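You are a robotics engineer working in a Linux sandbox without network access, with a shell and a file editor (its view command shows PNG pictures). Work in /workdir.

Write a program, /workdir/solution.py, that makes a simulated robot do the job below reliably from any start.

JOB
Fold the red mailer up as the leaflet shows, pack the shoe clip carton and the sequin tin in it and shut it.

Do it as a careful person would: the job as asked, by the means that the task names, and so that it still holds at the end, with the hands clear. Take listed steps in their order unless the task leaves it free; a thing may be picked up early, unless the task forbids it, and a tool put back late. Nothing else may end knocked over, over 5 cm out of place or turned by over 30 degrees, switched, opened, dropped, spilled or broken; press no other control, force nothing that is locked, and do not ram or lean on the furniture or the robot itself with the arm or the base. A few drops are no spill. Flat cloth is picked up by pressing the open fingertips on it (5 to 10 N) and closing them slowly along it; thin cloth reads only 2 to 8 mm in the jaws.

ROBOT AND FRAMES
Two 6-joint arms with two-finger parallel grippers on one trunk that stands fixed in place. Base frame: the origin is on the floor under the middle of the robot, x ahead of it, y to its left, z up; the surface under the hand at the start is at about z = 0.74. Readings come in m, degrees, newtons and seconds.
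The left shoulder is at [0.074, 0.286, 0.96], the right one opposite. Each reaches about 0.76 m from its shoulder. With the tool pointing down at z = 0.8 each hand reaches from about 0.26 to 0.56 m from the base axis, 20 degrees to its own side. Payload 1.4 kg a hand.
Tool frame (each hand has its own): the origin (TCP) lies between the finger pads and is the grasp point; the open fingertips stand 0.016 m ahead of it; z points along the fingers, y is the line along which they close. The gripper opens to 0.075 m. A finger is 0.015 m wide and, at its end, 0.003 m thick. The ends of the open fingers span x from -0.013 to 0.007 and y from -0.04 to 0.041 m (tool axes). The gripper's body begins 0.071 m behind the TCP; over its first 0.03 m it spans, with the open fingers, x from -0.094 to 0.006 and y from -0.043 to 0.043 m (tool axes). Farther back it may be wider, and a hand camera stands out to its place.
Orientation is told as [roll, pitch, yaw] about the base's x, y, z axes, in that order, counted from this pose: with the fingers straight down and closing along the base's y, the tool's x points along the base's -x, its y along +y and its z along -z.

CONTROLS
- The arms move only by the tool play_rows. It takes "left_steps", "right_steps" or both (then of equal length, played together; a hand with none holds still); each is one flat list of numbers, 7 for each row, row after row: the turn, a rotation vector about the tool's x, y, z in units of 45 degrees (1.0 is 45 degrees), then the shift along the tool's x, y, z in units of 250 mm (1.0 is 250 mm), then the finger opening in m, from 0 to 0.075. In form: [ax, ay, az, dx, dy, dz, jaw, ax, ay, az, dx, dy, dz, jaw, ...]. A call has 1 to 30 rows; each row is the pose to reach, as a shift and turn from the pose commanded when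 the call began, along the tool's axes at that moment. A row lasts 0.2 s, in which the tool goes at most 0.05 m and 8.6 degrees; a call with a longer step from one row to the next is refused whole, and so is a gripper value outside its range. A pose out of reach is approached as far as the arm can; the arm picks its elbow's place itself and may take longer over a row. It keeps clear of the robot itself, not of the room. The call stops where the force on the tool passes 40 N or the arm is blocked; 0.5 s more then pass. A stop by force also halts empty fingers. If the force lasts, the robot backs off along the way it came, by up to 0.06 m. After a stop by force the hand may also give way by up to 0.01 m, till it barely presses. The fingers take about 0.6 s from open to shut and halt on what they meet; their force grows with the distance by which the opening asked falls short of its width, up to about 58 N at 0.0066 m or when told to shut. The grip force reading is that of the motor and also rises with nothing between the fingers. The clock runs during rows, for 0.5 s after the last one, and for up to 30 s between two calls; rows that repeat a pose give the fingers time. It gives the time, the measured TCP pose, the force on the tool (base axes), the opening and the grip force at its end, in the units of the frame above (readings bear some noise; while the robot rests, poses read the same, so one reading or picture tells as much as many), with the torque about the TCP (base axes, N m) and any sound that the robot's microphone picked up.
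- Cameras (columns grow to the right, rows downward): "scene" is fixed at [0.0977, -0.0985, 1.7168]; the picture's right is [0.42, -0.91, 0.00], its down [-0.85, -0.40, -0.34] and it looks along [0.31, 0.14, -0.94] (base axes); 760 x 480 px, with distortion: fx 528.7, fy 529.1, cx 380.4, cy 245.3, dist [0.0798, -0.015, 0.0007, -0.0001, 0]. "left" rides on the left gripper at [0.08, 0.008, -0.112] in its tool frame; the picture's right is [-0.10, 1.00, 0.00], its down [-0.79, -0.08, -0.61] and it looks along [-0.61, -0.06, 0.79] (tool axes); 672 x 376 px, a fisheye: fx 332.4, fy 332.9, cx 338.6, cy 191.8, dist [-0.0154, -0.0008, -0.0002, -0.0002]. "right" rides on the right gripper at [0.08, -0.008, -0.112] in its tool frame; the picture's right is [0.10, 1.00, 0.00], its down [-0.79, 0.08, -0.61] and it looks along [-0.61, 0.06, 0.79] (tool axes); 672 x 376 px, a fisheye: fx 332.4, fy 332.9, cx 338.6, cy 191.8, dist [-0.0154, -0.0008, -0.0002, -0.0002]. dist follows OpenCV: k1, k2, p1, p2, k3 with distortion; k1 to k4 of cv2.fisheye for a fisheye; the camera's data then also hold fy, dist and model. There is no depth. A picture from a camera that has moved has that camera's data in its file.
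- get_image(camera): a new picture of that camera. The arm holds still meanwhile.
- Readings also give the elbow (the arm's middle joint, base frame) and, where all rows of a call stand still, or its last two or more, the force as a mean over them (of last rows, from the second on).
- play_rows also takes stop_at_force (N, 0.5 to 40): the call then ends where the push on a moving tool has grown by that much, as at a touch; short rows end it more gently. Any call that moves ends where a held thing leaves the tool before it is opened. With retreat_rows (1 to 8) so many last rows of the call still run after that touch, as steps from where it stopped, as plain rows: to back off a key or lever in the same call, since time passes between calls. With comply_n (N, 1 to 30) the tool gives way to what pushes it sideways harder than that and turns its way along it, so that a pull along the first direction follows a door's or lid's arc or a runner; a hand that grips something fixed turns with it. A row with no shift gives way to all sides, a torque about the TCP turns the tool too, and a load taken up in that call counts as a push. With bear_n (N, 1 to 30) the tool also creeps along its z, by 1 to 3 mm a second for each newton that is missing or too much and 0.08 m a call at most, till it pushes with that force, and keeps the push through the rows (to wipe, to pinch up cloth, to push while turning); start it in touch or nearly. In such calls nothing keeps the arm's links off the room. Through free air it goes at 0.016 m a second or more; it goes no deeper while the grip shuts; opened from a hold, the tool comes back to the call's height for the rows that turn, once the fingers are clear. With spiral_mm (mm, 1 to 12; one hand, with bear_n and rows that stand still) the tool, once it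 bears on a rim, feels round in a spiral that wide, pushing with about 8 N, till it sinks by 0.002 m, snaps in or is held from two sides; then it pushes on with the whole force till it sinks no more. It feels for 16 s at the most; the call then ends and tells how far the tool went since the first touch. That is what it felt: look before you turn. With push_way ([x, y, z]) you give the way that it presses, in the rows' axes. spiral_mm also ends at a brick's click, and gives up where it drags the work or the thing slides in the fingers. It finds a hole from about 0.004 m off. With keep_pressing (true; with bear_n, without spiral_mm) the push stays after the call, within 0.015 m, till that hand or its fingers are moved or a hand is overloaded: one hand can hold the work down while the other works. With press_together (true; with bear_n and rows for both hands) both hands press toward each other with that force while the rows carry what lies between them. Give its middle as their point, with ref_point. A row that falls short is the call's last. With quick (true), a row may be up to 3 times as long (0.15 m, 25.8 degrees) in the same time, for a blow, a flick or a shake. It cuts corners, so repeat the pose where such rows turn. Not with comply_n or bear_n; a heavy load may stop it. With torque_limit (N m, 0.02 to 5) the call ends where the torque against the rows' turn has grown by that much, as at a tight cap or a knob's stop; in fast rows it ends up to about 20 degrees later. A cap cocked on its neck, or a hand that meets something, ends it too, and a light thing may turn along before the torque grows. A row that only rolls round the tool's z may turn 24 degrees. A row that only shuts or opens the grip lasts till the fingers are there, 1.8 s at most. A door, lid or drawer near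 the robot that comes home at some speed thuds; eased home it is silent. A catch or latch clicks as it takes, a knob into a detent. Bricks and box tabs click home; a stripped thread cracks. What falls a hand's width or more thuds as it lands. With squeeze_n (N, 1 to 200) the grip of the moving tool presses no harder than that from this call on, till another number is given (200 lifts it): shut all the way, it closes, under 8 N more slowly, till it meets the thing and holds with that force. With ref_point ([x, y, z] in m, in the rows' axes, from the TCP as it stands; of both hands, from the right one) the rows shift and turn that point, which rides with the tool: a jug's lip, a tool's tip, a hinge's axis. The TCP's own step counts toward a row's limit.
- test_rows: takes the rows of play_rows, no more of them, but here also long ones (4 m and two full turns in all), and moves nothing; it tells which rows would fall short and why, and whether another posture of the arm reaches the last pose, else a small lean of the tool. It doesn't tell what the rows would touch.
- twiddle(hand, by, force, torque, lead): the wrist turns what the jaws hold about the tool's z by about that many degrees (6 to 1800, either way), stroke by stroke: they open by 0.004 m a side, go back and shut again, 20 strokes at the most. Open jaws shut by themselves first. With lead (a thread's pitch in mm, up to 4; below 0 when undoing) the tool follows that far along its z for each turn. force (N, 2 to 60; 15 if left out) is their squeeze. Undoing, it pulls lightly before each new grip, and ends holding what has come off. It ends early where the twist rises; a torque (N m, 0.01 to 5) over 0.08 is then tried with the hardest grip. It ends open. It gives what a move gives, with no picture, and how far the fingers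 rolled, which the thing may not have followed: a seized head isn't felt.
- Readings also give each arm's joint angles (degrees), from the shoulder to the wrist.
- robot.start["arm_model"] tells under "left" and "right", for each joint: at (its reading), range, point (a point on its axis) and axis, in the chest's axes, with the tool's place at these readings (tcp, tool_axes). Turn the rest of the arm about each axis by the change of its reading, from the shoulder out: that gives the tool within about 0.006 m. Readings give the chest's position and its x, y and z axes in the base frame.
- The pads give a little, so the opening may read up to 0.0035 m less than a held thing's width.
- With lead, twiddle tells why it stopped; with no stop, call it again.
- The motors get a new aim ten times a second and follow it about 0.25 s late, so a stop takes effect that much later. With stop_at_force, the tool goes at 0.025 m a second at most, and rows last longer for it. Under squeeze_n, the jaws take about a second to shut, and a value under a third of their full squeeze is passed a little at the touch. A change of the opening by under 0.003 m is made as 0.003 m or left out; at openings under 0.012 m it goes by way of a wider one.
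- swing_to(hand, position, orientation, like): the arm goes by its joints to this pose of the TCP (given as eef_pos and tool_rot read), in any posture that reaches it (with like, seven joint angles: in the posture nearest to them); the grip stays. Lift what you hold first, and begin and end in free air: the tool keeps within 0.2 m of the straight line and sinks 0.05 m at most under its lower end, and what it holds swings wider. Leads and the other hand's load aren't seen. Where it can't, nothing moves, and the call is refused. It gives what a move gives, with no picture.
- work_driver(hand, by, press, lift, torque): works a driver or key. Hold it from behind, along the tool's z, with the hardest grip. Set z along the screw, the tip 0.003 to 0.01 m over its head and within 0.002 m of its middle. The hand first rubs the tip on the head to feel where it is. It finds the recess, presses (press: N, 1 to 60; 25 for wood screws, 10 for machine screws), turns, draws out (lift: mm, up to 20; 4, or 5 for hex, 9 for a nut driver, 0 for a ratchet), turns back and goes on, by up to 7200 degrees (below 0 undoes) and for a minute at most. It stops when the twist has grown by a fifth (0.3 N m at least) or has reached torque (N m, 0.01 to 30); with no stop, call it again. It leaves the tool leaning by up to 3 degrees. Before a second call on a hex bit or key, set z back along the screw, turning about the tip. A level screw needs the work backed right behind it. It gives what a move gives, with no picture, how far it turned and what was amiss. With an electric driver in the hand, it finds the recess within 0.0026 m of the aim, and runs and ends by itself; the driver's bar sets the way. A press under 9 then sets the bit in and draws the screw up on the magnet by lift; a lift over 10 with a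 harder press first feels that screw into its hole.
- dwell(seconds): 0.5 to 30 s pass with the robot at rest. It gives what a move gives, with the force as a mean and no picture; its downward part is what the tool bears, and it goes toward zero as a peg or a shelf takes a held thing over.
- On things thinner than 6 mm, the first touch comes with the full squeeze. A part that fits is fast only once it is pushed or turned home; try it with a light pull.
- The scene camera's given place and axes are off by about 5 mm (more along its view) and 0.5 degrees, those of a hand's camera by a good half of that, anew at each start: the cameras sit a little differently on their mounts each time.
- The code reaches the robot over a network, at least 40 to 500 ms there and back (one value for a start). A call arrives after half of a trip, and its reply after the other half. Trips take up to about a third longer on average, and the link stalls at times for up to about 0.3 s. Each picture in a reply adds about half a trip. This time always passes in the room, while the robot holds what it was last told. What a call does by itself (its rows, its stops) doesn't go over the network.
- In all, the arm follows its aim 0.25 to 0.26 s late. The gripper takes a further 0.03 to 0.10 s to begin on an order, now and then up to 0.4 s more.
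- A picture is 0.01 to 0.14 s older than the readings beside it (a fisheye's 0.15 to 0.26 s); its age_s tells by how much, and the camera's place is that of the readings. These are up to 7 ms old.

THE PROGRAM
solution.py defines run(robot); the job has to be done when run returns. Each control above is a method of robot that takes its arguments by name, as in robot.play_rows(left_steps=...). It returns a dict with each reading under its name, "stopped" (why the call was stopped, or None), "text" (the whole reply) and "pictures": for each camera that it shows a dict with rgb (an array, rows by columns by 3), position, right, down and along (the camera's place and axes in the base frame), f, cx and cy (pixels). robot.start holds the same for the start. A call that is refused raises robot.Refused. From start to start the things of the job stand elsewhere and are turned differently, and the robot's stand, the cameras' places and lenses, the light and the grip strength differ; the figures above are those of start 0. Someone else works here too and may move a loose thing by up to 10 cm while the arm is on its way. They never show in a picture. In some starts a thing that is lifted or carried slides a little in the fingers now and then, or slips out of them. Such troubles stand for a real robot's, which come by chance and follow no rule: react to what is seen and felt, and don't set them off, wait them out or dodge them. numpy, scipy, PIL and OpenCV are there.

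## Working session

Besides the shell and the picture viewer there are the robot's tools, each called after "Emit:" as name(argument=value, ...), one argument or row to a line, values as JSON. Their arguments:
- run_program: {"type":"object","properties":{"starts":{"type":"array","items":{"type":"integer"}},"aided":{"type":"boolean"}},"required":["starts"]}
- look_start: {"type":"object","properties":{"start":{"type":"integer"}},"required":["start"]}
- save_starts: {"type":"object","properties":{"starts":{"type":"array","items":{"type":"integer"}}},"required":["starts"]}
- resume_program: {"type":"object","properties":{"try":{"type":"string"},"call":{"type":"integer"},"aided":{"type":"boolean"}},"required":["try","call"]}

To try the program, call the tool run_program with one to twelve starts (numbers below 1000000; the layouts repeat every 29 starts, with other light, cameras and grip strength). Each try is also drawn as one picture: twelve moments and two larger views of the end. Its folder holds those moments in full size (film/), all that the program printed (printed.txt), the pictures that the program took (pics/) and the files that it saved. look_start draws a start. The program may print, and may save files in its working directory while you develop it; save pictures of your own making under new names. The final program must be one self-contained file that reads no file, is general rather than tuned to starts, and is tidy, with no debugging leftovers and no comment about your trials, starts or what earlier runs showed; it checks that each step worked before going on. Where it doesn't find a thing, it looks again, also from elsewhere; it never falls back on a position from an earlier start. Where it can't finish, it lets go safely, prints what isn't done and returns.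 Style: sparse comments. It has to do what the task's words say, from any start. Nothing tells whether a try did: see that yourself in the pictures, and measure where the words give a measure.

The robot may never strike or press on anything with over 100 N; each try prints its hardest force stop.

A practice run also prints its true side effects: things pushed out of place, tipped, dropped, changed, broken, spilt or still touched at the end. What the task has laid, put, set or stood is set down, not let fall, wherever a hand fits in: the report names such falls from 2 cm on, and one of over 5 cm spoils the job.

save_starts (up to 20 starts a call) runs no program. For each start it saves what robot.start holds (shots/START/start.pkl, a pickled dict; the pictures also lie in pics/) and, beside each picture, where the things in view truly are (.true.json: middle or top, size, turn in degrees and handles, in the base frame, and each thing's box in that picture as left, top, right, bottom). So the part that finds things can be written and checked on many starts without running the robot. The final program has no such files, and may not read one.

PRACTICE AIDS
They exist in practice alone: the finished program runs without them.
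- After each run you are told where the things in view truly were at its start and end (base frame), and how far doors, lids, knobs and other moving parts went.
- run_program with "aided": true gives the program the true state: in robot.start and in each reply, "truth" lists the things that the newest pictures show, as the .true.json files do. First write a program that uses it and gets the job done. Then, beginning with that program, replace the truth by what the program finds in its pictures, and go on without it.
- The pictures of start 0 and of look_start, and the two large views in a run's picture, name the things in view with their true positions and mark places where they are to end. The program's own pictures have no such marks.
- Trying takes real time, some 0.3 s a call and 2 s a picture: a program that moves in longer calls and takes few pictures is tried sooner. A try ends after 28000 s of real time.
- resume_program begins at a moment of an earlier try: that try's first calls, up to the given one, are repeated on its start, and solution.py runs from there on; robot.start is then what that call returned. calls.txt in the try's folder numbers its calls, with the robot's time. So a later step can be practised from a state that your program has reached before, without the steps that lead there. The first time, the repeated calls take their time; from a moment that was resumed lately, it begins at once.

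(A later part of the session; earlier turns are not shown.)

View /workdir/w/m0.png

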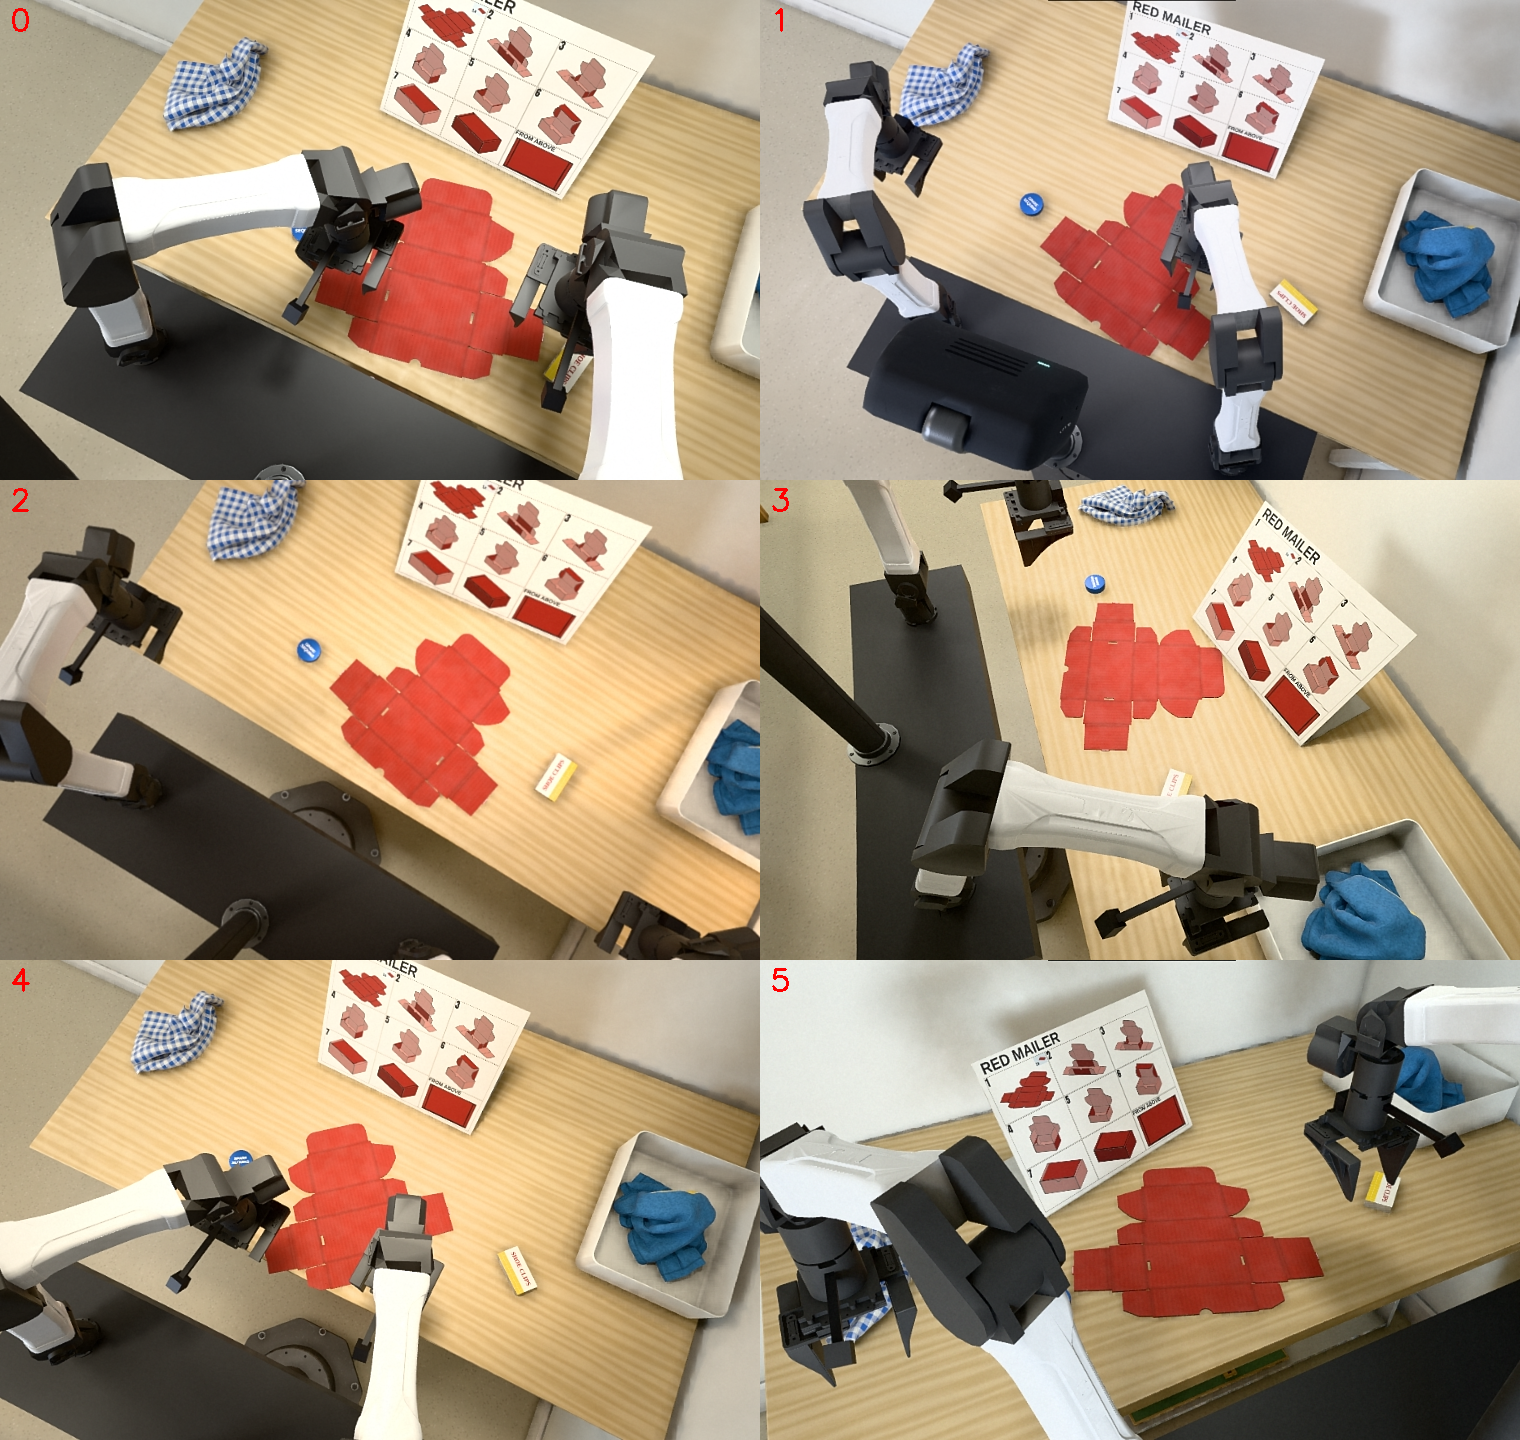

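```bash
cd /workdir; cat > w/a.py <<'E'
import pickle, cv2, numpy as np, json
ims=[]
for s in range(29):
    d=pickle.load(open(f'shots/{s}/start.pkl','rb'))
    im=d['pictures']['scene']['rgb'][:,:,::-1].copy()
    cv2.putText(im,str(s),(10,40),0,1.4,(0,0,255),3)
    ims.append(cv2.resize(im,(507,320),interpolation=cv2.INTER_AREA))
    t=json.load(open(f'shots/{s}/pics/000_scene.true.json'))['things']
    if s>=20:
      print(s,d['pictures']['scene']['position'],[ (x['name'],x.get('centre')[:2],x.get('yaw')) for x in t if 'moves' not in x and 'centre' in x])
for k in range(2):
    g=ims[6+k*12:6+k*12+12]
    while len(g)<12: g.append(np.zeros_like(ims[0]))
    cv2.imwrite(f'w/m{k}.png',np.vstack([np.hstack(g[i*3:i*3+3]) for i in range(4)]))
names={}
import glob
for f in glob.glob('shots/*/pics/*.true.json'):
    for x in json.load(open(f))['things']: names[x['name']]=x
for n,x in names.items():
    if 'wall' not in n and 'ear' not in n: print(x)
E
python3 w/a.py
```

```text
20 [0.2207 0.1296 1.7963] [('red mailer', [0.417, 0.018], -116.0), ('shoe clip carton', [0.514, -0.321], -44.0), ('sequin tin', [0.516, 0.252], -116.0)]
21 [ 0.1272 -0.1269  2.1407] [('red mailer', [0.487, 0.084], -110.0), ('shoe clip carton', [0.501, -0.304], -144.0), ('sequin tin', [0.552, 0.377], -61.0)]
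22 [0.0601 0.1156 1.7656] [('red mailer', [0.352, -0.065], -65.0), ('shoe clip carton', [0.437, -0.381], 172.0), ('sequin tin', [0.457, 0.228], -68.0)]
23 [0.2739 0.0367 1.8088] [('red mailer', [0.427, -0.097], -138.0), ('shoe clip carton', [0.412, -0.42], -164.0), ('sequin tin', [0.442, 0.244], -65.0)]
24 [ 0.3397 -0.1792  1.8142] [('red mailer', [0.436, -0.059], -98.0), ('shoe clip carton', [0.492, -0.345], -6.0), ('sequin tin', [0.473, 0.285], -121.0)]
25 [ 0.2972 -0.122   1.7831] [('red mailer', [0.406, 0.047], -117.0), ('shoe clip carton', [0.427, -0.261], -15.0), ('sequin tin', [0.466, 0.338], -84.0)]
26 [ 0.1149 -0.3278  2.1004] [('red mailer', [0.452, -0.048], -59.0), ('shoe clip carton', [0.51, -0.447], -150.0), ('sequin tin', [0.477, 0.259], -126.0)]
27 [ 0.2253 -0.194   1.8075] [('red mailer', [0.446, -0.019], -91.0), ('shoe clip carton', [0.442, -0.406], -102.0), ('sequin tin', [0.474, 0.296], -107.0)]
28 [ 0.2418 -0.2218  1.8346] [('red mailer', [0.401, 0.121], -122.0), ('shoe clip carton', [0.497, -0.279], 21.0), ('sequin tin', [0.463, 0.408], -69.0)]
{'name': 'red mailer', 'centre': [0.401, 0.121, 0.741], 'size': [0.176, 0.103, 0.003], 'yaw': -122.0, 'tilt': 0, 'foot_top_z': [0.74, 0.743], 'box': [239, 66, 393, 187]}
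{'name': 'shoe clip carton', 'centre': [0.497, -0.279, 0.748], 'size': [0.095, 0.048, 0.017], 'yaw': 21.0, 'tilt': 0, 'foot_top_z': [0.74, 0.757], 'box': [83, 164, 129, 216]}
{'name': 'red mailer inside', 'top': [0.405, 0.119, 0.743], 'size': [0.132, 0.076], 'yaw': -122.0}
{'name': 'sequin tin', 'centre': [0.463, 0.408, 0.748], 'size': [0.053, 0.053, 0.017], 'yaw': -69.0, 'tilt': 0, 'foot_top_z': [0.74, 0.757], 'box': [492, 159, 528, 193]}
{'name': 'laundry tub', 'centre': [0.67, -0.542, 0.785], 'size': [0.32, 0.26, 0.09], 'yaw': 0.0, 'tilt': 0, 'foot_top_z': [0.74, 0.83], 'box': [-21, 213, 113, 343]}
{'name': 'blue t-shirt', 'centre': [0.68, -0.545, 0.776], 'corners': [[0.562, -0.592, 0.752], [0.645, -0.644, 0.746], [0.779, -0.474, 0.748], [0.73, -0.443, 0.748]], 'top_z': 0.855, 'own_corners': [[0.675, -0.466, 0.745], [0.683, -0.538, 0.745], [0.581, -0.594, 0.745], [0.756, -0.49, 0.745]], 'lies_open': 0.2, 'neck': [0.657, -0.629, 0.749], 'box': [14, 246, 64, 317]}
{'name': 'red mailer right lid wing', 'centre': [0.437, -0.114, 0.741], 'handles': [[0.442, -0.136, 0.741]], 'moves': 'turns', 'axis': [-0.97, 0.24, 0.0], 'pivot': [0.441, -0.092, 0.741], 'now': 0.0, 'shut_open': [90.0, 0.0], 'box': [46, 195, 70, 230]}
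{'name': 'red mailer left lid wing', 'centre': [0.538, 0.123, 0.741], 'handles': [[0.533, 0.145, 0.741]], 'moves': 'turns', 'axis': [0.78, 0.63, 0.0], 'pivot': [0.55, 0.105, 0.741], 'now': 0.0, 'shut_open': [90.0, 0.0], 'box': [339, 193, 405, 235]}
{'name': 'red mailer lid', 'centre': [0.461, -0.018, 0.741], 'moves': 'turns', 'axis': [-0.24, -0.97, 0.0], 'pivot': [0.412, -0.006, 0.741], 'now': -0.0, 'shut_open': [90.0, 0.0], 'box': [54, 194, 130, 245]}
{'name': 'napkin', 'centre': [0.691, 0.461, 0.756], 'corners': [[0.546, 0.499, 0.746], [0.702, 0.395, 0.741], [0.827, 0.459, 0.741], [0.707, 0.583, 0.741]], 'top_z': 0.797, 'own_corners': [[0.827, 0.459, 0.741], [0.727, 0.419, 0.742], [0.601, 0.522, 0.741], [0.707, 0.583, 0.741]], 'lies_open': 0.31, 'box': [354, 232, 440, 308]}
{'name': 'red mailer tuck flap', 'centre': [0.534, -0.036, 0.741], 'handles': [[0.552, -0.04, 0.741]], 'moves': 'turns', 'axis': [-0.24, -0.97, 0.0], 'pivot': [0.509, -0.03, 0.741], 'now': -0.0, 'shut_open': [90.0, 0.0], 'box': [74, 234, 134, 261]}
```

View /workdir/w/m0.png

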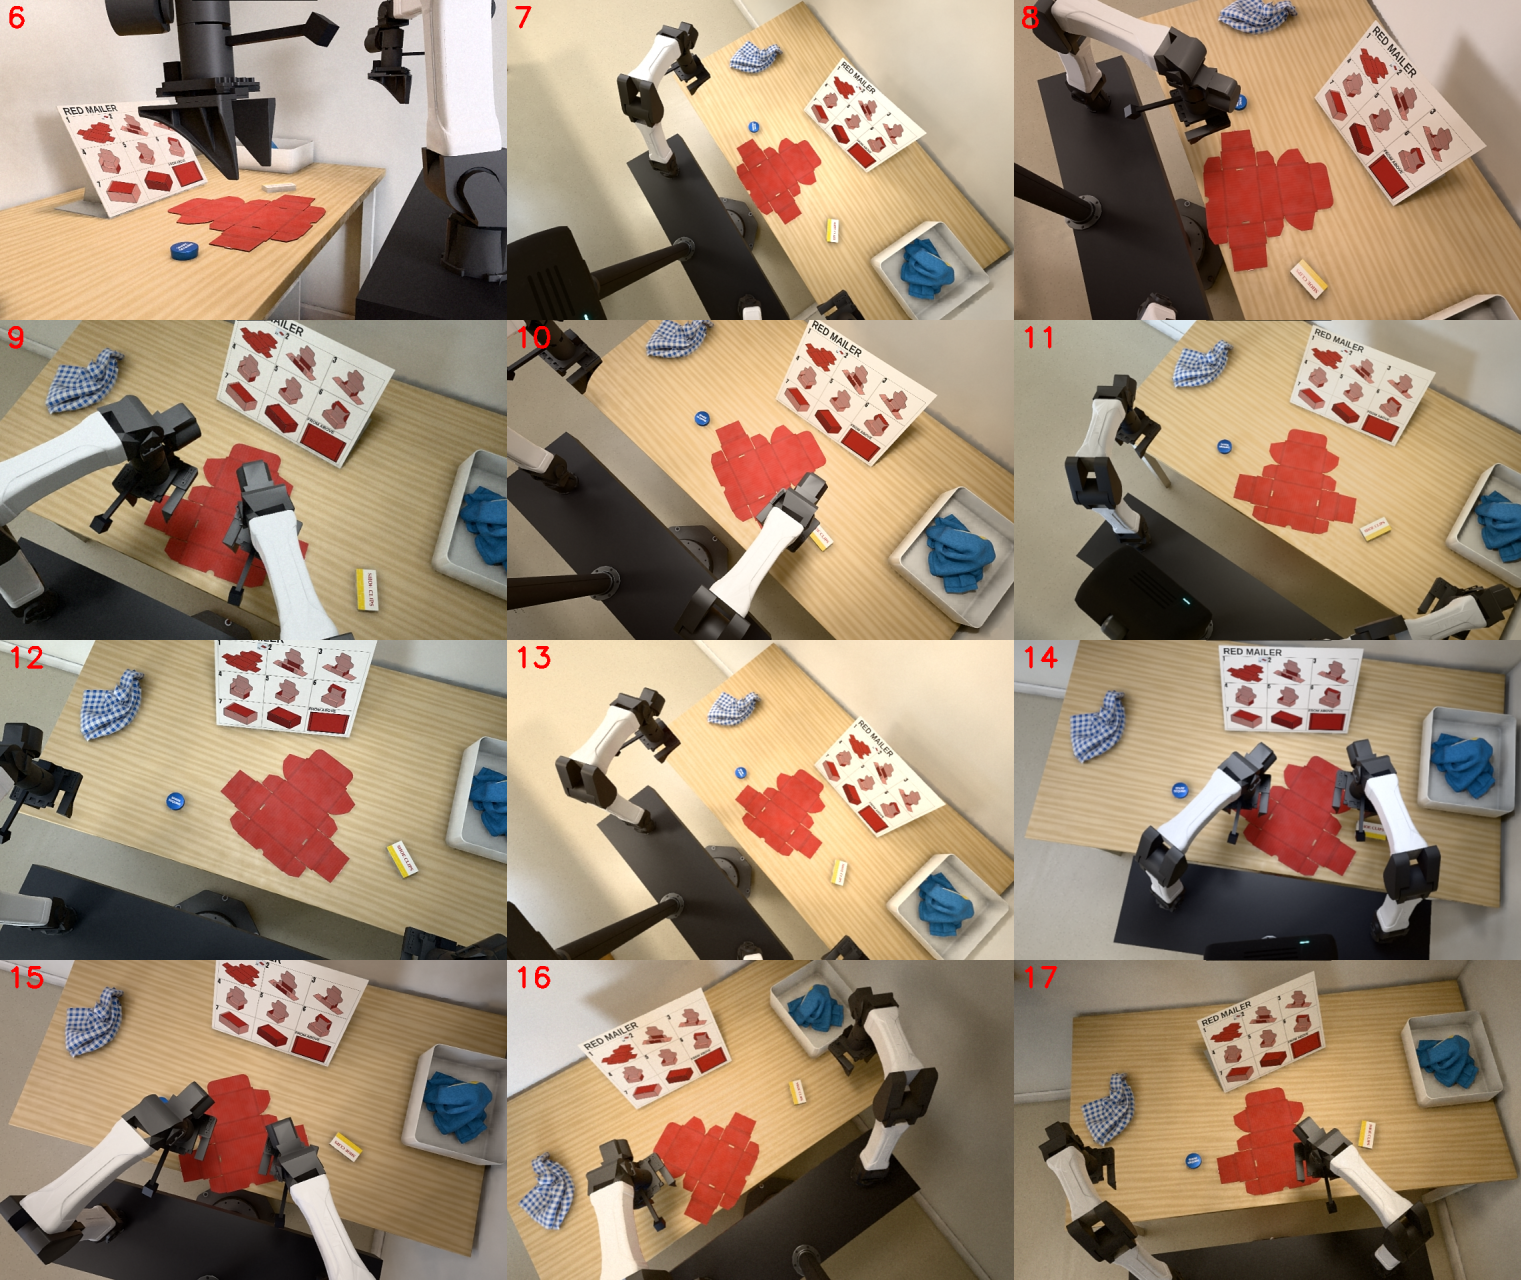

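View /workdir/w/m1.png

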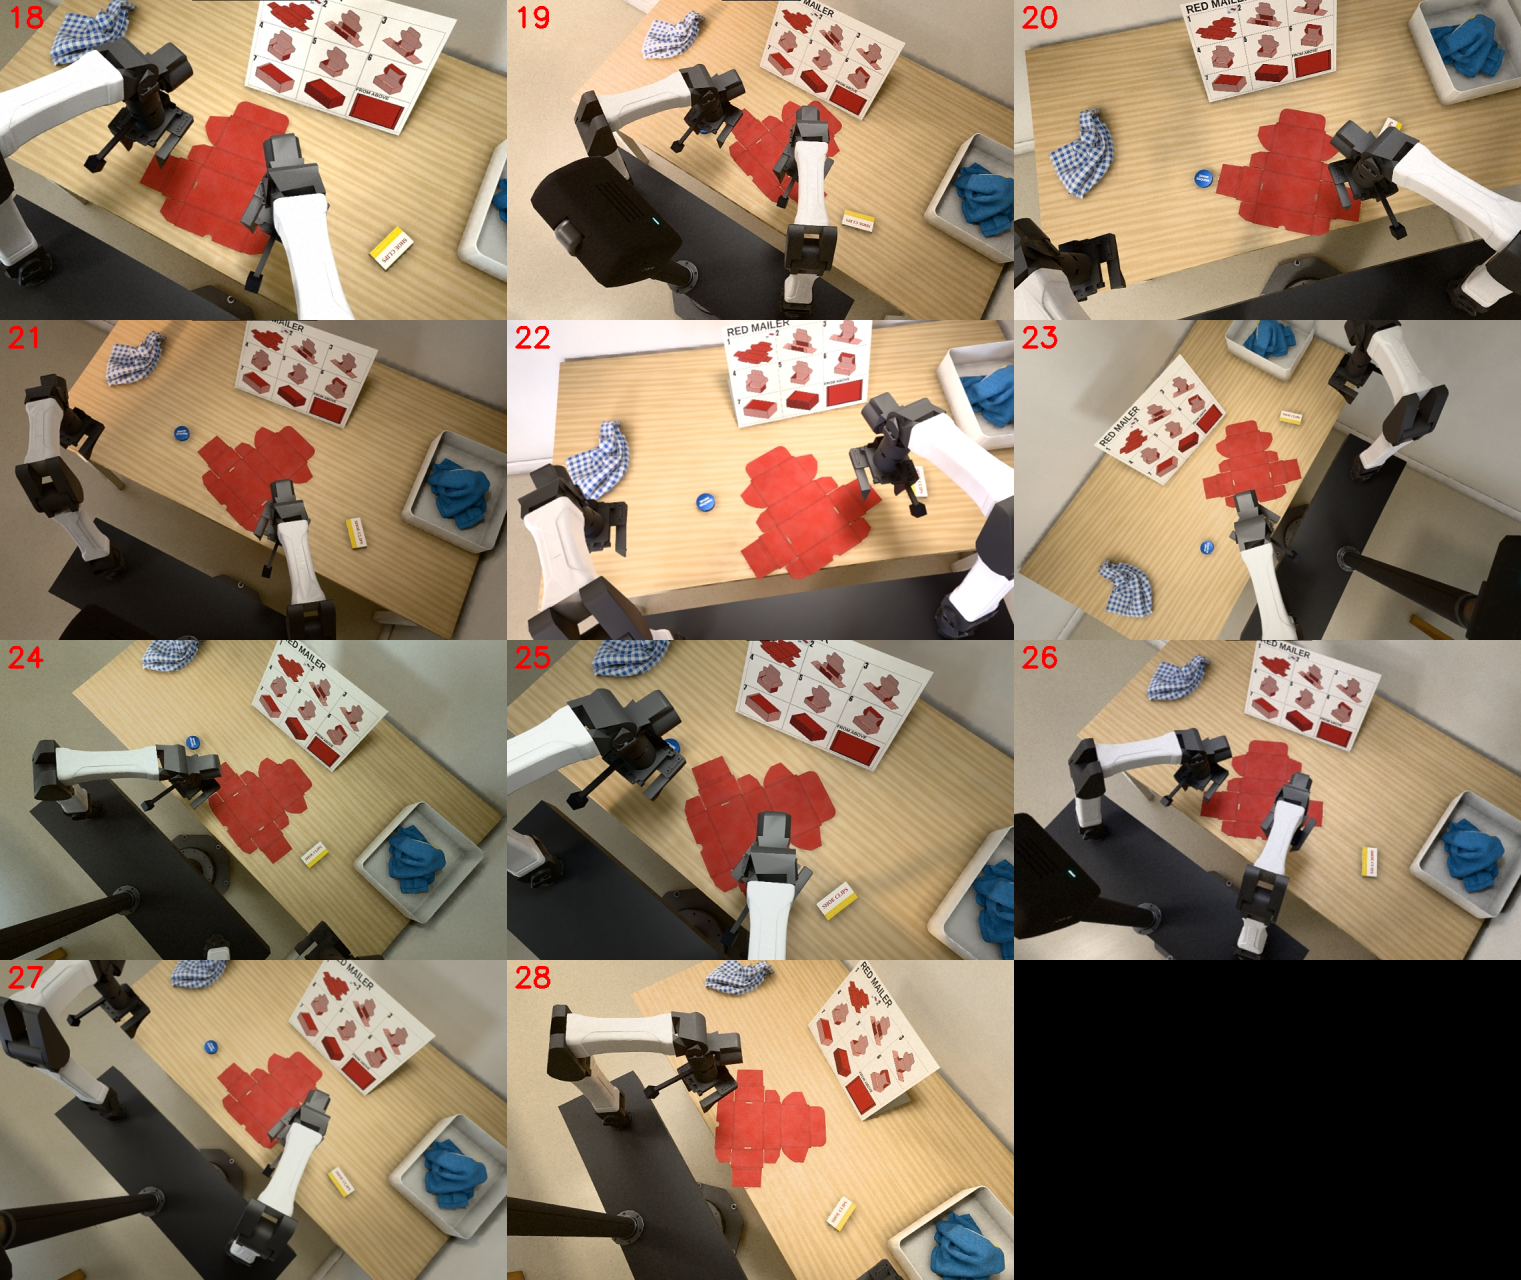

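```bash
cd /workdir; cat > w/geo.py <<'E'
import json, glob, numpy as np, collections, pickle, cv2
acc=collections.defaultdict(list)
for s in range(29):
    th={}
    for f in glob.glob(f'shots/{s}/pics/*.true.json'):
        for x in json.load(open(f))['things']: th[x['name']]=x
    m=th['red mailer']; c=np.array(m['centre'][:2])
    d=np.array(th['red mailer left inner wall']['centre'][:2])-np.array(th['red mailer right inner wall']['centre'][:2]) if 'red mailer left inner wall' in th and 'red mailer right inner wall' in th else None
    if d is None: continue
    v=d/np.linalg.norm(d); u=np.array([v[1],-v[0]])
    for n,x in th.items():
        if n.startswith('red mailer'):
            for k in ('centre','pivot','top'):
                if k in x:
                    p=np.array(x[k][:2])-c; acc[n,k].append([p@u,p@v,x[k][2]])
            if 'handles' in x:
                p=np.array(x['handles'][0][:2])-c; acc[n,'h'].append([p@u,p@v,0])
for k in sorted(acc): print(k,np.round(np.mean(acc[k],0)*1000,1),len(acc[k]))
def proj(p,P):
    q=(P-p['position'])@np.array([p['right'],p['down'],p['along']]).T
    K=np.array([[p['f'],0,p['cx']],[0,p['fy'],p['cy']],[0,0,1.]])
    if p['model']=='fisheye': return cv2.fisheye.projectPoints(q.reshape(-1,1,3),np.zeros(3),np.zeros(3),K,np.array(p['dist']))[0].reshape(-1,2)
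    return cv2.projectPoints(q.reshape(-1,1,3),np.zeros(3),np.zeros(3),K,np.array(p['dist']))[0].reshape(-1,2)
ims=[]
for s in (2,8,28,13,12,7):
    d=pickle.load(open(f'shots/{s}/start.pkl','rb')); p=d['pictures']['scene']
    m=[x for x in json.load(open(f'shots/{s}/pics/000_scene.true.json'))['things'] if x['name']=='red mailer'][0]
    a=np.radians(m['yaw']+90); u=np.array([np.cos(a),np.sin(a),0]); v=np.array([-np.sin(a),np.cos(a),0])
    U,V=np.meshgrid(np.arange(.29,-.14,-.0004),np.arange(.24,-.24,-.0004),indexing='ij')
    P=np.array([*m['centre'][:2],.743])+U[...,None]*u+V[...,None]*v
    uv=proj(p,P.reshape(-1,3)).reshape(*U.shape,2).astype(np.float32)
    ims.append(cv2.remap(p['rgb'][:,:,::-1].copy(),uv[...,0],uv[...,1],cv2.INTER_CUBIC))
cv2.imwrite('w/rect.png',ims[1])
E
python3 w/geo.py
```

```text
('red mailer', 'centre') [  0.   0. 741.] 16
('red mailer back wall', 'centre') [ 81.  -0. 741.] 14
('red mailer back wall', 'pivot') [ 5.14e+01 -1.00e-01  7.41e+02] 14
('red mailer front wall', 'centre') [-8.08e+01 -1.00e-01  7.41e+02] 13
('red mailer front wall', 'pivot') [-5.17e+01 -1.00e-01  7.41e+02] 13
('red mailer inside', 'top') [  4.  -0. 743.] 16
('red mailer left back ear', 'centre') [ 79.4 107.4 741. ] 11
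('red mailer left back ear', 'h') [ 75.7 124.2   0. ] 11
('red mailer left back ear', 'pivot') [ 81.6  84.9 741. ] 11
('red mailer left front ear', 'centre') [-79.7 107.3 741. ] 15
('red mailer left front ear', 'h') [-75.9 124.3   0. ] 15
('red mailer left front ear', 'pivot') [-82.   84.9 741. ] 15
('red mailer left inner wall', 'centre') [-1.000e-01  1.829e+02  7.410e+02] 16
('red mailer left inner wall', 'h') [ -0.3 204.2   0. ] 16
('red mailer left inner wall', 'pivot') [-1.000e-01  1.541e+02  7.410e+02] 16
('red mailer left lid wing', 'centre') [160.6  98.5 741. ] 4
('red mailer left lid wing', 'h') [170.7 118.8   0. ] 4
('red mailer left lid wing', 'pivot') [158.8  76.8 741. ] 4
('red mailer left outer wall', 'centre') [-3.000e-01  1.179e+02  7.410e+02] 15
('red mailer left outer wall', 'pivot') [-2.00e-01  8.81e+01  7.41e+02] 15
('red mailer left wall top', 'centre') [-1.000e-01  1.508e+02  7.410e+02] 15
('red mailer left wall top', 'pivot') [-2.000e-01  1.473e+02  7.410e+02] 15
('red mailer lid', 'centre') [ 1.603e+02 -5.000e-01  7.410e+02] 1
('red mailer lid', 'pivot') [ 1.102e+02 -4.000e-01  7.410e+02] 1
('red mailer right back ear', 'centre') [  79.5 -107.5  741. ] 10
('red mailer right back ear', 'h') [  75.7 -124.4    0. ] 10
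('red mailer right back ear', 'pivot') [ 81.8 -85.  741. ] 10
('red mailer right front ear', 'centre') [ -79.5 -107.6  741. ] 14
('red mailer right front ear', 'h') [ -75.8 -124.5    0. ] 14
('red mailer right front ear', 'pivot') [-81.8 -84.9 741. ] 14
('red mailer right inner wall', 'centre') [-1.00e-01 -1.83e+02  7.41e+02] 16
('red mailer right inner wall', 'h') [   0.  -204.2    0. ] 16
('red mailer right inner wall', 'pivot') [   0.  -154.1  741. ] 16
('red mailer right lid wing', 'centre') [160.3 -98.4 741. ] 3
('red mailer right lid wing', 'h') [ 170.9 -119.1    0. ] 3
('red mailer right lid wing', 'pivot') [158.6 -77.4 741. ] 3
('red mailer right outer wall', 'centre') [  -0. -118.  741.] 15
('red mailer right outer wall', 'pivot') [ 1.00e-01 -8.84e+01  7.41e+02] 15
('red mailer right wall top', 'centre') [   0.  -150.9  741. ] 16
('red mailer right wall top', 'pivot') [-1.000e-01 -1.474e+02  7.410e+02] 16
```

View /workdir/w/rect.png

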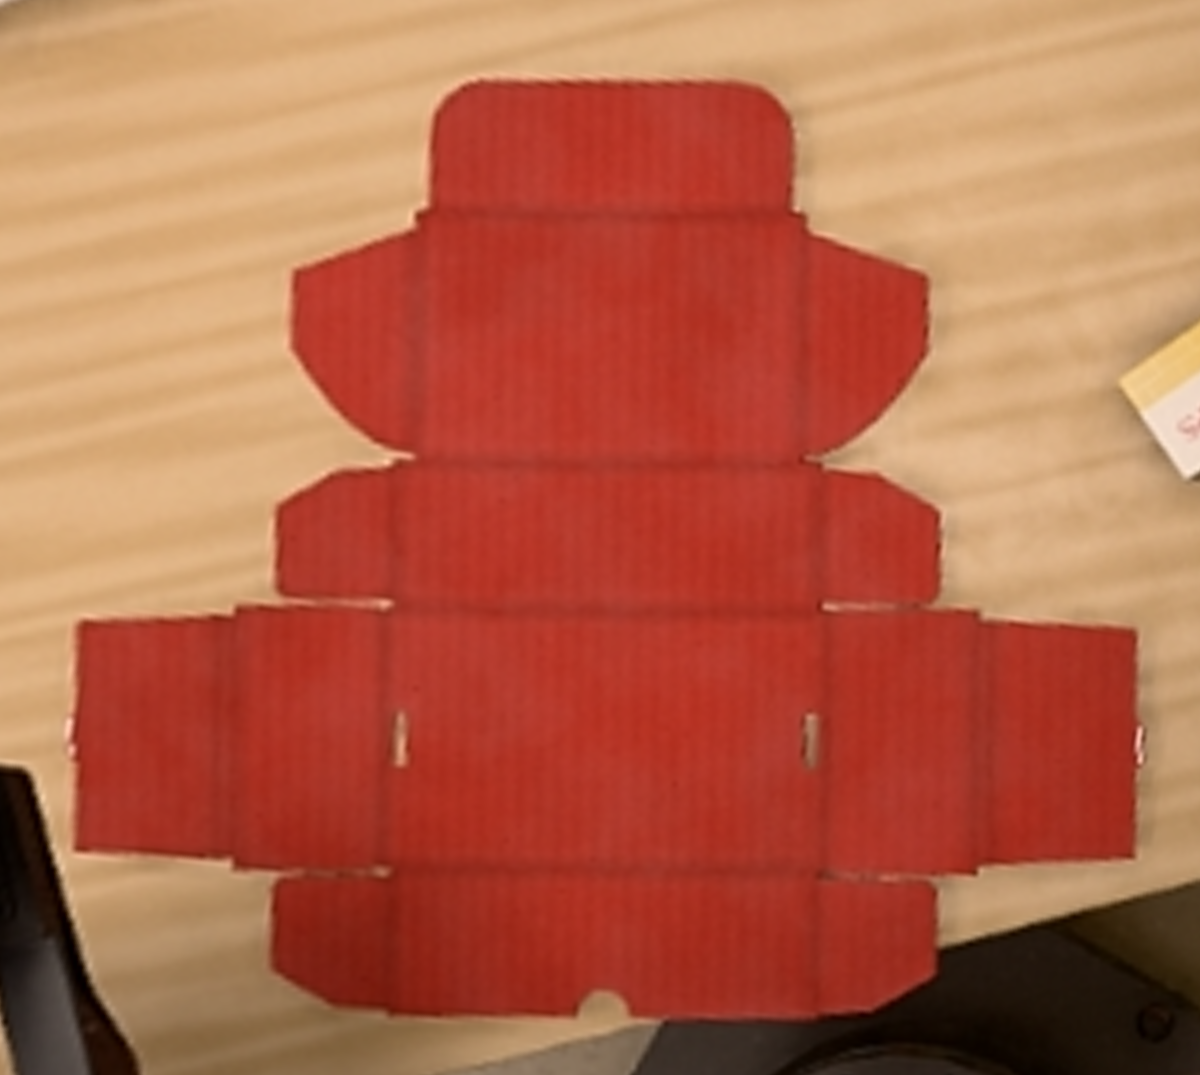

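```bash
cd /workdir; python3 -c "import mujoco" ; python3 -c "import numba"; which gcc g++ cc; cat > solution.py <<'E'
import numpy as np, time, os
def run(robot):
    print([a for a in dir(robot) if not a.startswith('_')], os.getcwd())
    t=time.time()
    r=robot.play_rows(left_steps=[0,0,0,0,0.1,0,0.075, 0,0,0,0,0.2,0,0.075,0,0,0,0,0.3,0,0.075,0,0,0,0,0.4,0,0.075])
    print(time.time()-t, r['text'], list(r.keys()), list(r['pictures'].keys()))
    r=robot.test_rows(left_steps=[0,0,0,0,0.1,0,0.075, 0,0,0,-3,0.2,0,0.075])
    print(r)
    t=time.time()
    r=robot.swing_to(hand='right',position=[0.35,-0.12,0.80],orientation=[0,0,0])
    print(time.time()-t, r['text'])
    r=robot.dwell(seconds=1)
    print(r['text'])
    t=time.time()
    rows=[]
    for i in range(8): rows+=[0,0,0,0,0,(i+1)*0.04,0.0]
    r=robot.play_rows(right_steps=rows,stop_at_force=8)
    print(time.time()-t, r['text'], r['stopped'])
    r=robot.play_rows(right_steps=[0,0,0,0,0,0,0]*3)
    print(r['text'])
    for c in ('right','scene','left'):
        t=time.time()
        r=robot.get_image(camera=c)
        print(time.time()-t, r['text'], list(r.keys()))
    print([x['name'] for x in r['truth']])
E
```

```text
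Traceback (most recent call last):
  File "<string>", line 1, in <module>
    import numba
ModuleNotFoundError: No module named 'numba'
which: no gcc in (/usr/local/sbin:/usr/local/bin:/usr/sbin:/usr/bin:/sbin:/bin)
which: no g++ in (/usr/local/sbin:/usr/local/bin:/usr/sbin:/usr/bin:/sbin:/bin)
which: no cc in (/usr/local/sbin:/usr/local/bin:/usr/sbin:/usr/bin:/sbin:/bin)
```

Emit:
run_program(
  starts=[0],
  aided=true,
)

```text
start 0: the program ran to its end; ended at 9 s after 9 calls; force stops 0; side effects: mailer is still touched; picture: runs/003_start0/film.png
truly, at the start (base frame, m): red mailer middle [0.334, -0.085, 0.741], turned -80.0 degrees; shoe clip carton middle [0.344, -0.351, 0.748], turned 165.0 degrees; red mailer inside top [0.337, -0.085, 0.743], turned -80.0 degrees; sequin tin middle [0.37, 0.195, 0.748], turned -64.0 degrees; red mailer left wall top middle [0.307, 0.063, 0.741], turned to -0.0 degrees (shut 90.0, open 0.0); red mailer left outer wall middle [0.313, 0.031, 0.741], turned to -0.0 degrees (shut 90.0, open 0.0); red mailer left front ear middle [0.237, 0.007, 0.741], turned to -0.0 degrees (shut 90.0, open 0.0); red mailer left inner wall middle [0.302, 0.095, 0.741], turned to -0.0 degrees (shut 90.0, open 0.0); red mailer left back ear middle [0.393, 0.034, 0.741], turned to 0.0 degrees (shut 90.0, open 0.0); red mailer right front ear middle [0.274, -0.205, 0.741], turned to -0.0 degrees (shut 90.0, open 0.0); red mailer right wall top middle [0.36, -0.234, 0.741], turned to -0.0 degrees (shut 90.0, open 0.0); red mailer right inner wall middle [0.365, -0.266, 0.741], turned to -0.0 degrees (shut 90.0, open 0.0); red mailer front wall middle [0.254, -0.099, 0.741], turned to 0.0 degrees (shut 90.0, open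 0.0); red mailer right outer wall middle [0.354, -0.202, 0.741], turned to -0.0 degrees (shut 90.0, open 0.0); red mailer back wall middle [0.413, -0.071, 0.741], turned to -0.0 degrees (shut 90.0, open 0.0); red mailer right back ear middle [0.43, -0.178, 0.741], turned to 0.0 degrees (shut 90.0, open 0.0)
truly, at the end (base frame, m): red mailer middle [0.334, -0.085, 0.741], turned -80.0 degrees; shoe clip carton middle [0.344, -0.351, 0.748], turned 165.0 degrees; red mailer inside top [0.337, -0.085, 0.743], turned -80.0 degrees; sequin tin middle [0.37, 0.195, 0.748], turned -64.0 degrees; red mailer back wall middle [0.413, -0.071, 0.741], turned to 0.0 degrees (shut 90.0, open 0.0); red mailer right outer wall middle [0.354, -0.202, 0.742], turned to 0.0 degrees (shut 90.0, open 0.0); red mailer front wall middle [0.254, -0.099, 0.742], turned to 0.0 degrees (shut 90.0, open 0.0); red mailer right back ear middle [0.43, -0.178, 0.742], turned to 0.0 degrees (shut 90.0, open 0.0); red mailer right front ear middle [0.274, -0.205, 0.742], turned to 0.0 degrees (shut 90.0, open 0.0); red mailer right wall top middle [0.36, -0.234, 0.742], turned to -0.0 degrees (shut 90.0, open 0.0); red mailer left outer wall middle [0.313, 0.031, 0.741], turned to 0.0 degrees (shut 90.0, open 0.0); red mailer left back ear middle [0.393, 0.034, 0.742], turned to 0.0 degrees (shut 90.0, open 0.0); red mailer lid middle [0.492, -0.058, 0.742], turned to -0.0 degrees (shut 90.0, open 0.0); red mailer right inner wall middle [0.365, -0.266, 0.742], turned to -0.0 degrees (shut 90.0, open 0.0); red mailer left front ear middle [0.237, 0.007, 0.742], turned to 0.0 degrees (shut 90.0, open 0.0); red mailer right lid wing middle [0.509, -0.155, 0.741], turned to 0.0 degrees (shut 90.0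, open 0.0)
truly, parts that move: red mailer left wall top turns from 90 (shut) to 0 (open) degrees: -0 at the start, -0 to -0 on the way, -0 at the end; red mailer left outer wall turns from 90 (shut) to 0 (open) degrees: -0 at the start, -0 to -0 on the way, 0 at the end; red mailer left front ear turns from 90 (shut) to 0 (open) degrees: -0 at the start, -0 to -0 on the way, 0 at the end; red mailer left inner wall turns from 90 (shut) to 0 (open) degrees: -0 at the start, -0 to -0 on the way, -0 at the end; red mailer left back ear turns from 90 (shut) to 0 (open) degrees: 0 at the start, 0 to 0 on the way, 0 at the end; red mailer right front ear turns from 90 (shut) to 0 (open) degrees: -0 at the start, -0 to -0 on the way, 0 at the end; red mailer right wall top turns from 90 (shut) to 0 (open) degrees: -0 at the start, -0 to -0 on the way, -0 at the end; red mailer right inner wall turns from 90 (shut) to 0 (open) degrees: -0 at the start, -0 to -0 on the way, -0 at the end
 [0.2671, 0.1475, 0.951]
left_tool_rot: [-0.2, 0.9, -0.5]
left_ft_force: [-0.6, 0.1, 0.2]
left_ft_torque: [-0.01, -0.01, 0.0]
left_width: 0.0749
left_grasp_force: 0.0
left_joint angles: [31.0, 5.8, 0.0, 105.2, 69.6, 89.4, 30.5]
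left_elbow: [0.1002, 0.276, 1.2232]
right_eef_pos: [0.3526, -0.1151, 0.7587]
right_tool_rot: [1.2, -0.4, 0.7]
right_ft_force: [-0.5, 0.7, 1.5]
right_ft_torque: [-0.02, -0.07, 0.03]
right_width: 0.0
right_grasp_force: 43.9
right_joint angles: [28.5, 39.7, 0.0, 104.5, 34.9, 89.2, 27.7]
right_elbow: [0.2259, -0.2099, 1.1629]
right joints allow a turn about the tool's z of: [90.0, -150.0]
chest position: [-0.0002, 0.0001, 0.9599]
chest axes: [[1.0, 0.0, 0.0001], [0.0, 1.0, 0.0], [-0.0001, 0.0, 1.0]]
stopped in row 7 (right hand): the force on the tool changed by as much as was asked; the commanded pose now lies on the row's line, as far along as the tool got stopped in row 7 (right hand): the force on the tool changed by as much as was asked; the commanded pose now lies on the row's line, as far along as the tool got
clock: 8.9
left_eef_pos: [0.2671, 0.1475, 0.951]
left_tool_rot: [-0.2, 0.9, -0.5]
left_ft_force: [0.5, -0.4, 0.5]
left_mean force: [0.11, -0.06, 0.27]
left_ft_torque: [-0.02, 0.0, -0.03]
left_width: 0.0749
left_grasp_force: 0.0
left_joint angles: [31.0, 5.8, 0.0, 105.2, 69.6, 89.4, 30.5]
left_elbow: [0.1002, 0.276, 1.2232]
right_eef_pos: [0.3526, -0.1151, 0.7588]
right_tool_rot: [1.2, -0.4, 0.7]
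right_ft_force: [-0.8, 0.4, 2.1]
right_mean force: [-0.28, 0.28, 1.79]
right_ft_torque: [0.02, -0.1, 0.03]
right_width: 0.0
right_grasp_force: 44.5
right_joint angles: [28.5, 39.7, 0.0, 104.5, 34.9, 89.1, 27.7]
right_elbow: [0.2259, -0.2099, 1.1629]
right joints allow a turn about the tool's z of: [90.0, -150.0]
chest position: [-0.0001, 0.0001, 0.9599]
chest axes: [[1.0, 0.0, 0.0], [0.0, 1.0, 0.0], [0.0, 0.0, 1.0]]
1.6775174140930176 taken ['stopped', 'text', 'taken', 'truth', 'pictures']
1.3192005157470703 taken ['stopped', 'text', 'taken', 'truth', 'pictures']
1.6792151927947998 taken ['stopped', 'text', 'taken', 'truth', 'pictures']
['red mailer', 'shoe clip carton', 'red mailer inside', 'sequin tin', 'red mailer back wall', 'red mailer right outer wall', 'red mailer front wall', 'red mailer right back ear', 'red mailer right front ear', 'red mailer right wall top', 'red mailer left outer wall', 'red mailer left back ear', 'red mailer lid', 'red mailer right inner wall', 'red mailer left front ear', 'red mailer right lid wing']
```

```bash
cd /workdir; python3 -c "import mujoco; print(mujoco.__version__)"; ls runs/003_start0 runs/003_start0/*/; cat runs/003_start0/calls.txt | cut -c1-200; grep -v -e elbow -e chest -e torque -e left_ runs/003_start0/printed.txt | cut -c1-400 | head -50
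```

```text
3.10.0
runs/003_start0:
calls.txt
film
film.png
pics
printed.txt
solution.py

runs/003_start0/film/:
00_0s.png
01_0s.png
02_8s.png
03_8s.png
04_8s.png
05_8s.png
06_9s.png
07_9s.png
08_9s.png
09_9s.png
10_9s.png
11_9s.png

runs/003_start0/pics/:
000_left.json
000_left.png
000_right.json
000_right.png
000_scene.json
000_scene.png
008_right.json
008_right.png
009_scene.json
009_scene.png
010_left.json
010_left.png
1 1.4 s play_rows
2 1.5 s test_rows
3 2.6 s swing_to
4 4.2 s dwell
5 7.7 s play_rows
6 8.9 s play_rows
7 9.0 s get_image
8 9.1 s get_image
9 9.3 s get_image
['Refused', 'start'] /workdir/runs/003_start0
1.592825174331665 clock: 1.4
right_eef_pos: [0.3051, -0.2502, 0.9911]
right_tool_rot: [0.7, 0.0, 0.3]
right_ft_force: [0.4, -0.7, 0.0]
right_width: 0.0749
right_grasp_force: 0.1
right_joint angles: [9.4, 4.5, 0.0, 97.4, 78.0, 89.3, 9.1]
left joints allow a turn about the tool's z of: [160.0, -90.0]
{'stopped': None, 'text': 'left hand would fall short: row 2 (row 2: joint 4 at its end (1 is at the shoulder); short by 0.557 m and 0.0 degrees; no clear posture reaches the last pose from here)', 'left hand would fall short': 'row 2 (row 2: joint 4 at its end (1 is at the shoulder); short by 0.557 m and 0.0 degrees; no clear posture reaches the last pose from here)', 'truth': [{'name': 'red mail
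1.4276165962219238 clock: 2.6
right_eef_pos: [0.3387, -0.1247, 0.8035]
right_tool_rot: [-0.7, 3.0, 2.2]
right_ft_force: [1.3, 0.9, 0.6]
right_width: 0.0749
right_grasp_force: 0.0
right_joint angles: [28.4, 34.3, 0.0, 102.4, 46.3, 89.3, 26.2]
clock: 4.2
right_eef_pos: [0.3465, -0.1193, 0.8015]
right_tool_rot: [0.3, 1.1, 0.8]
right_ft_force: [1.3, 0.4, 0.0]
right_mean force: [0.72, 0.52, 0.24]
right_width: 0.0749
right_grasp_force: 0.1
right_joint angles: [28.4, 34.3, 0.0, 102.4, 44.1, 89.3, 27.7]
5.686389923095703 clock: 7.7
right_eef_pos: [0.3526, -0.1151, 0.7587]
right_tool_rot: [1.2, -0.4, 0.7]
right_ft_force: [-0.5, 0.7, 1.5]
right_width: 0.0
right_grasp_force: 43.9
right_joint angles: [28.5, 39.7, 0.0, 104.5, 34.9, 89.2, 27.7]
right joints allow a turn about the tool's z of: [90.0, -150.0]
stopped in row 7 (right hand): the force on the tool changed by as much as was asked; the commanded pose now lies on the row's line, as far along as the tool got stopped in row 7 (right hand): the force on the tool changed by as much as was asked; the commanded pose now lies on the row's line, as far along as the tool got
clock: 8.9
right_eef_pos: [0.3526, -0.1151, 0.7588]
right_tool_rot: [1.2, -0.4, 0.7]
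right_ft_force: [-0.8, 0.4, 2.1]
right_mean force: [-0.28, 0.28, 1.79]
right_width: 0.0
right_grasp_force: 44.5
right_joint angles: [28.5, 39.7, 0.0, 104.5, 34.9, 89.1, 27.7]
right joints allow a turn about the tool's z of: [90.0, -150.0]
1.6775174140930176 taken ['stopped', 'text', 'taken', 'truth', 'pictures']
1.3192005157470703 taken ['stopped', 'text', 'taken', 'truth', 'pictures']
1.6792151927947998 taken ['stopped', 'text', 'taken', 'truth', 'pictures']
['red mailer', 'shoe clip carton', 'red mailer inside', 'sequin tin', 'red mailer back wall', 'red mailer right outer wall', 'red mailer front wall', 'red mailer right back ear', 'red mailer right front ear', 'red mailer right wall top', 'red mailer left outer wall', 'red mailer left back ear', 'red mailer lid', 'red mailer right inner wall', 'red mailer left front ear', 'red mailer right lid wing
```

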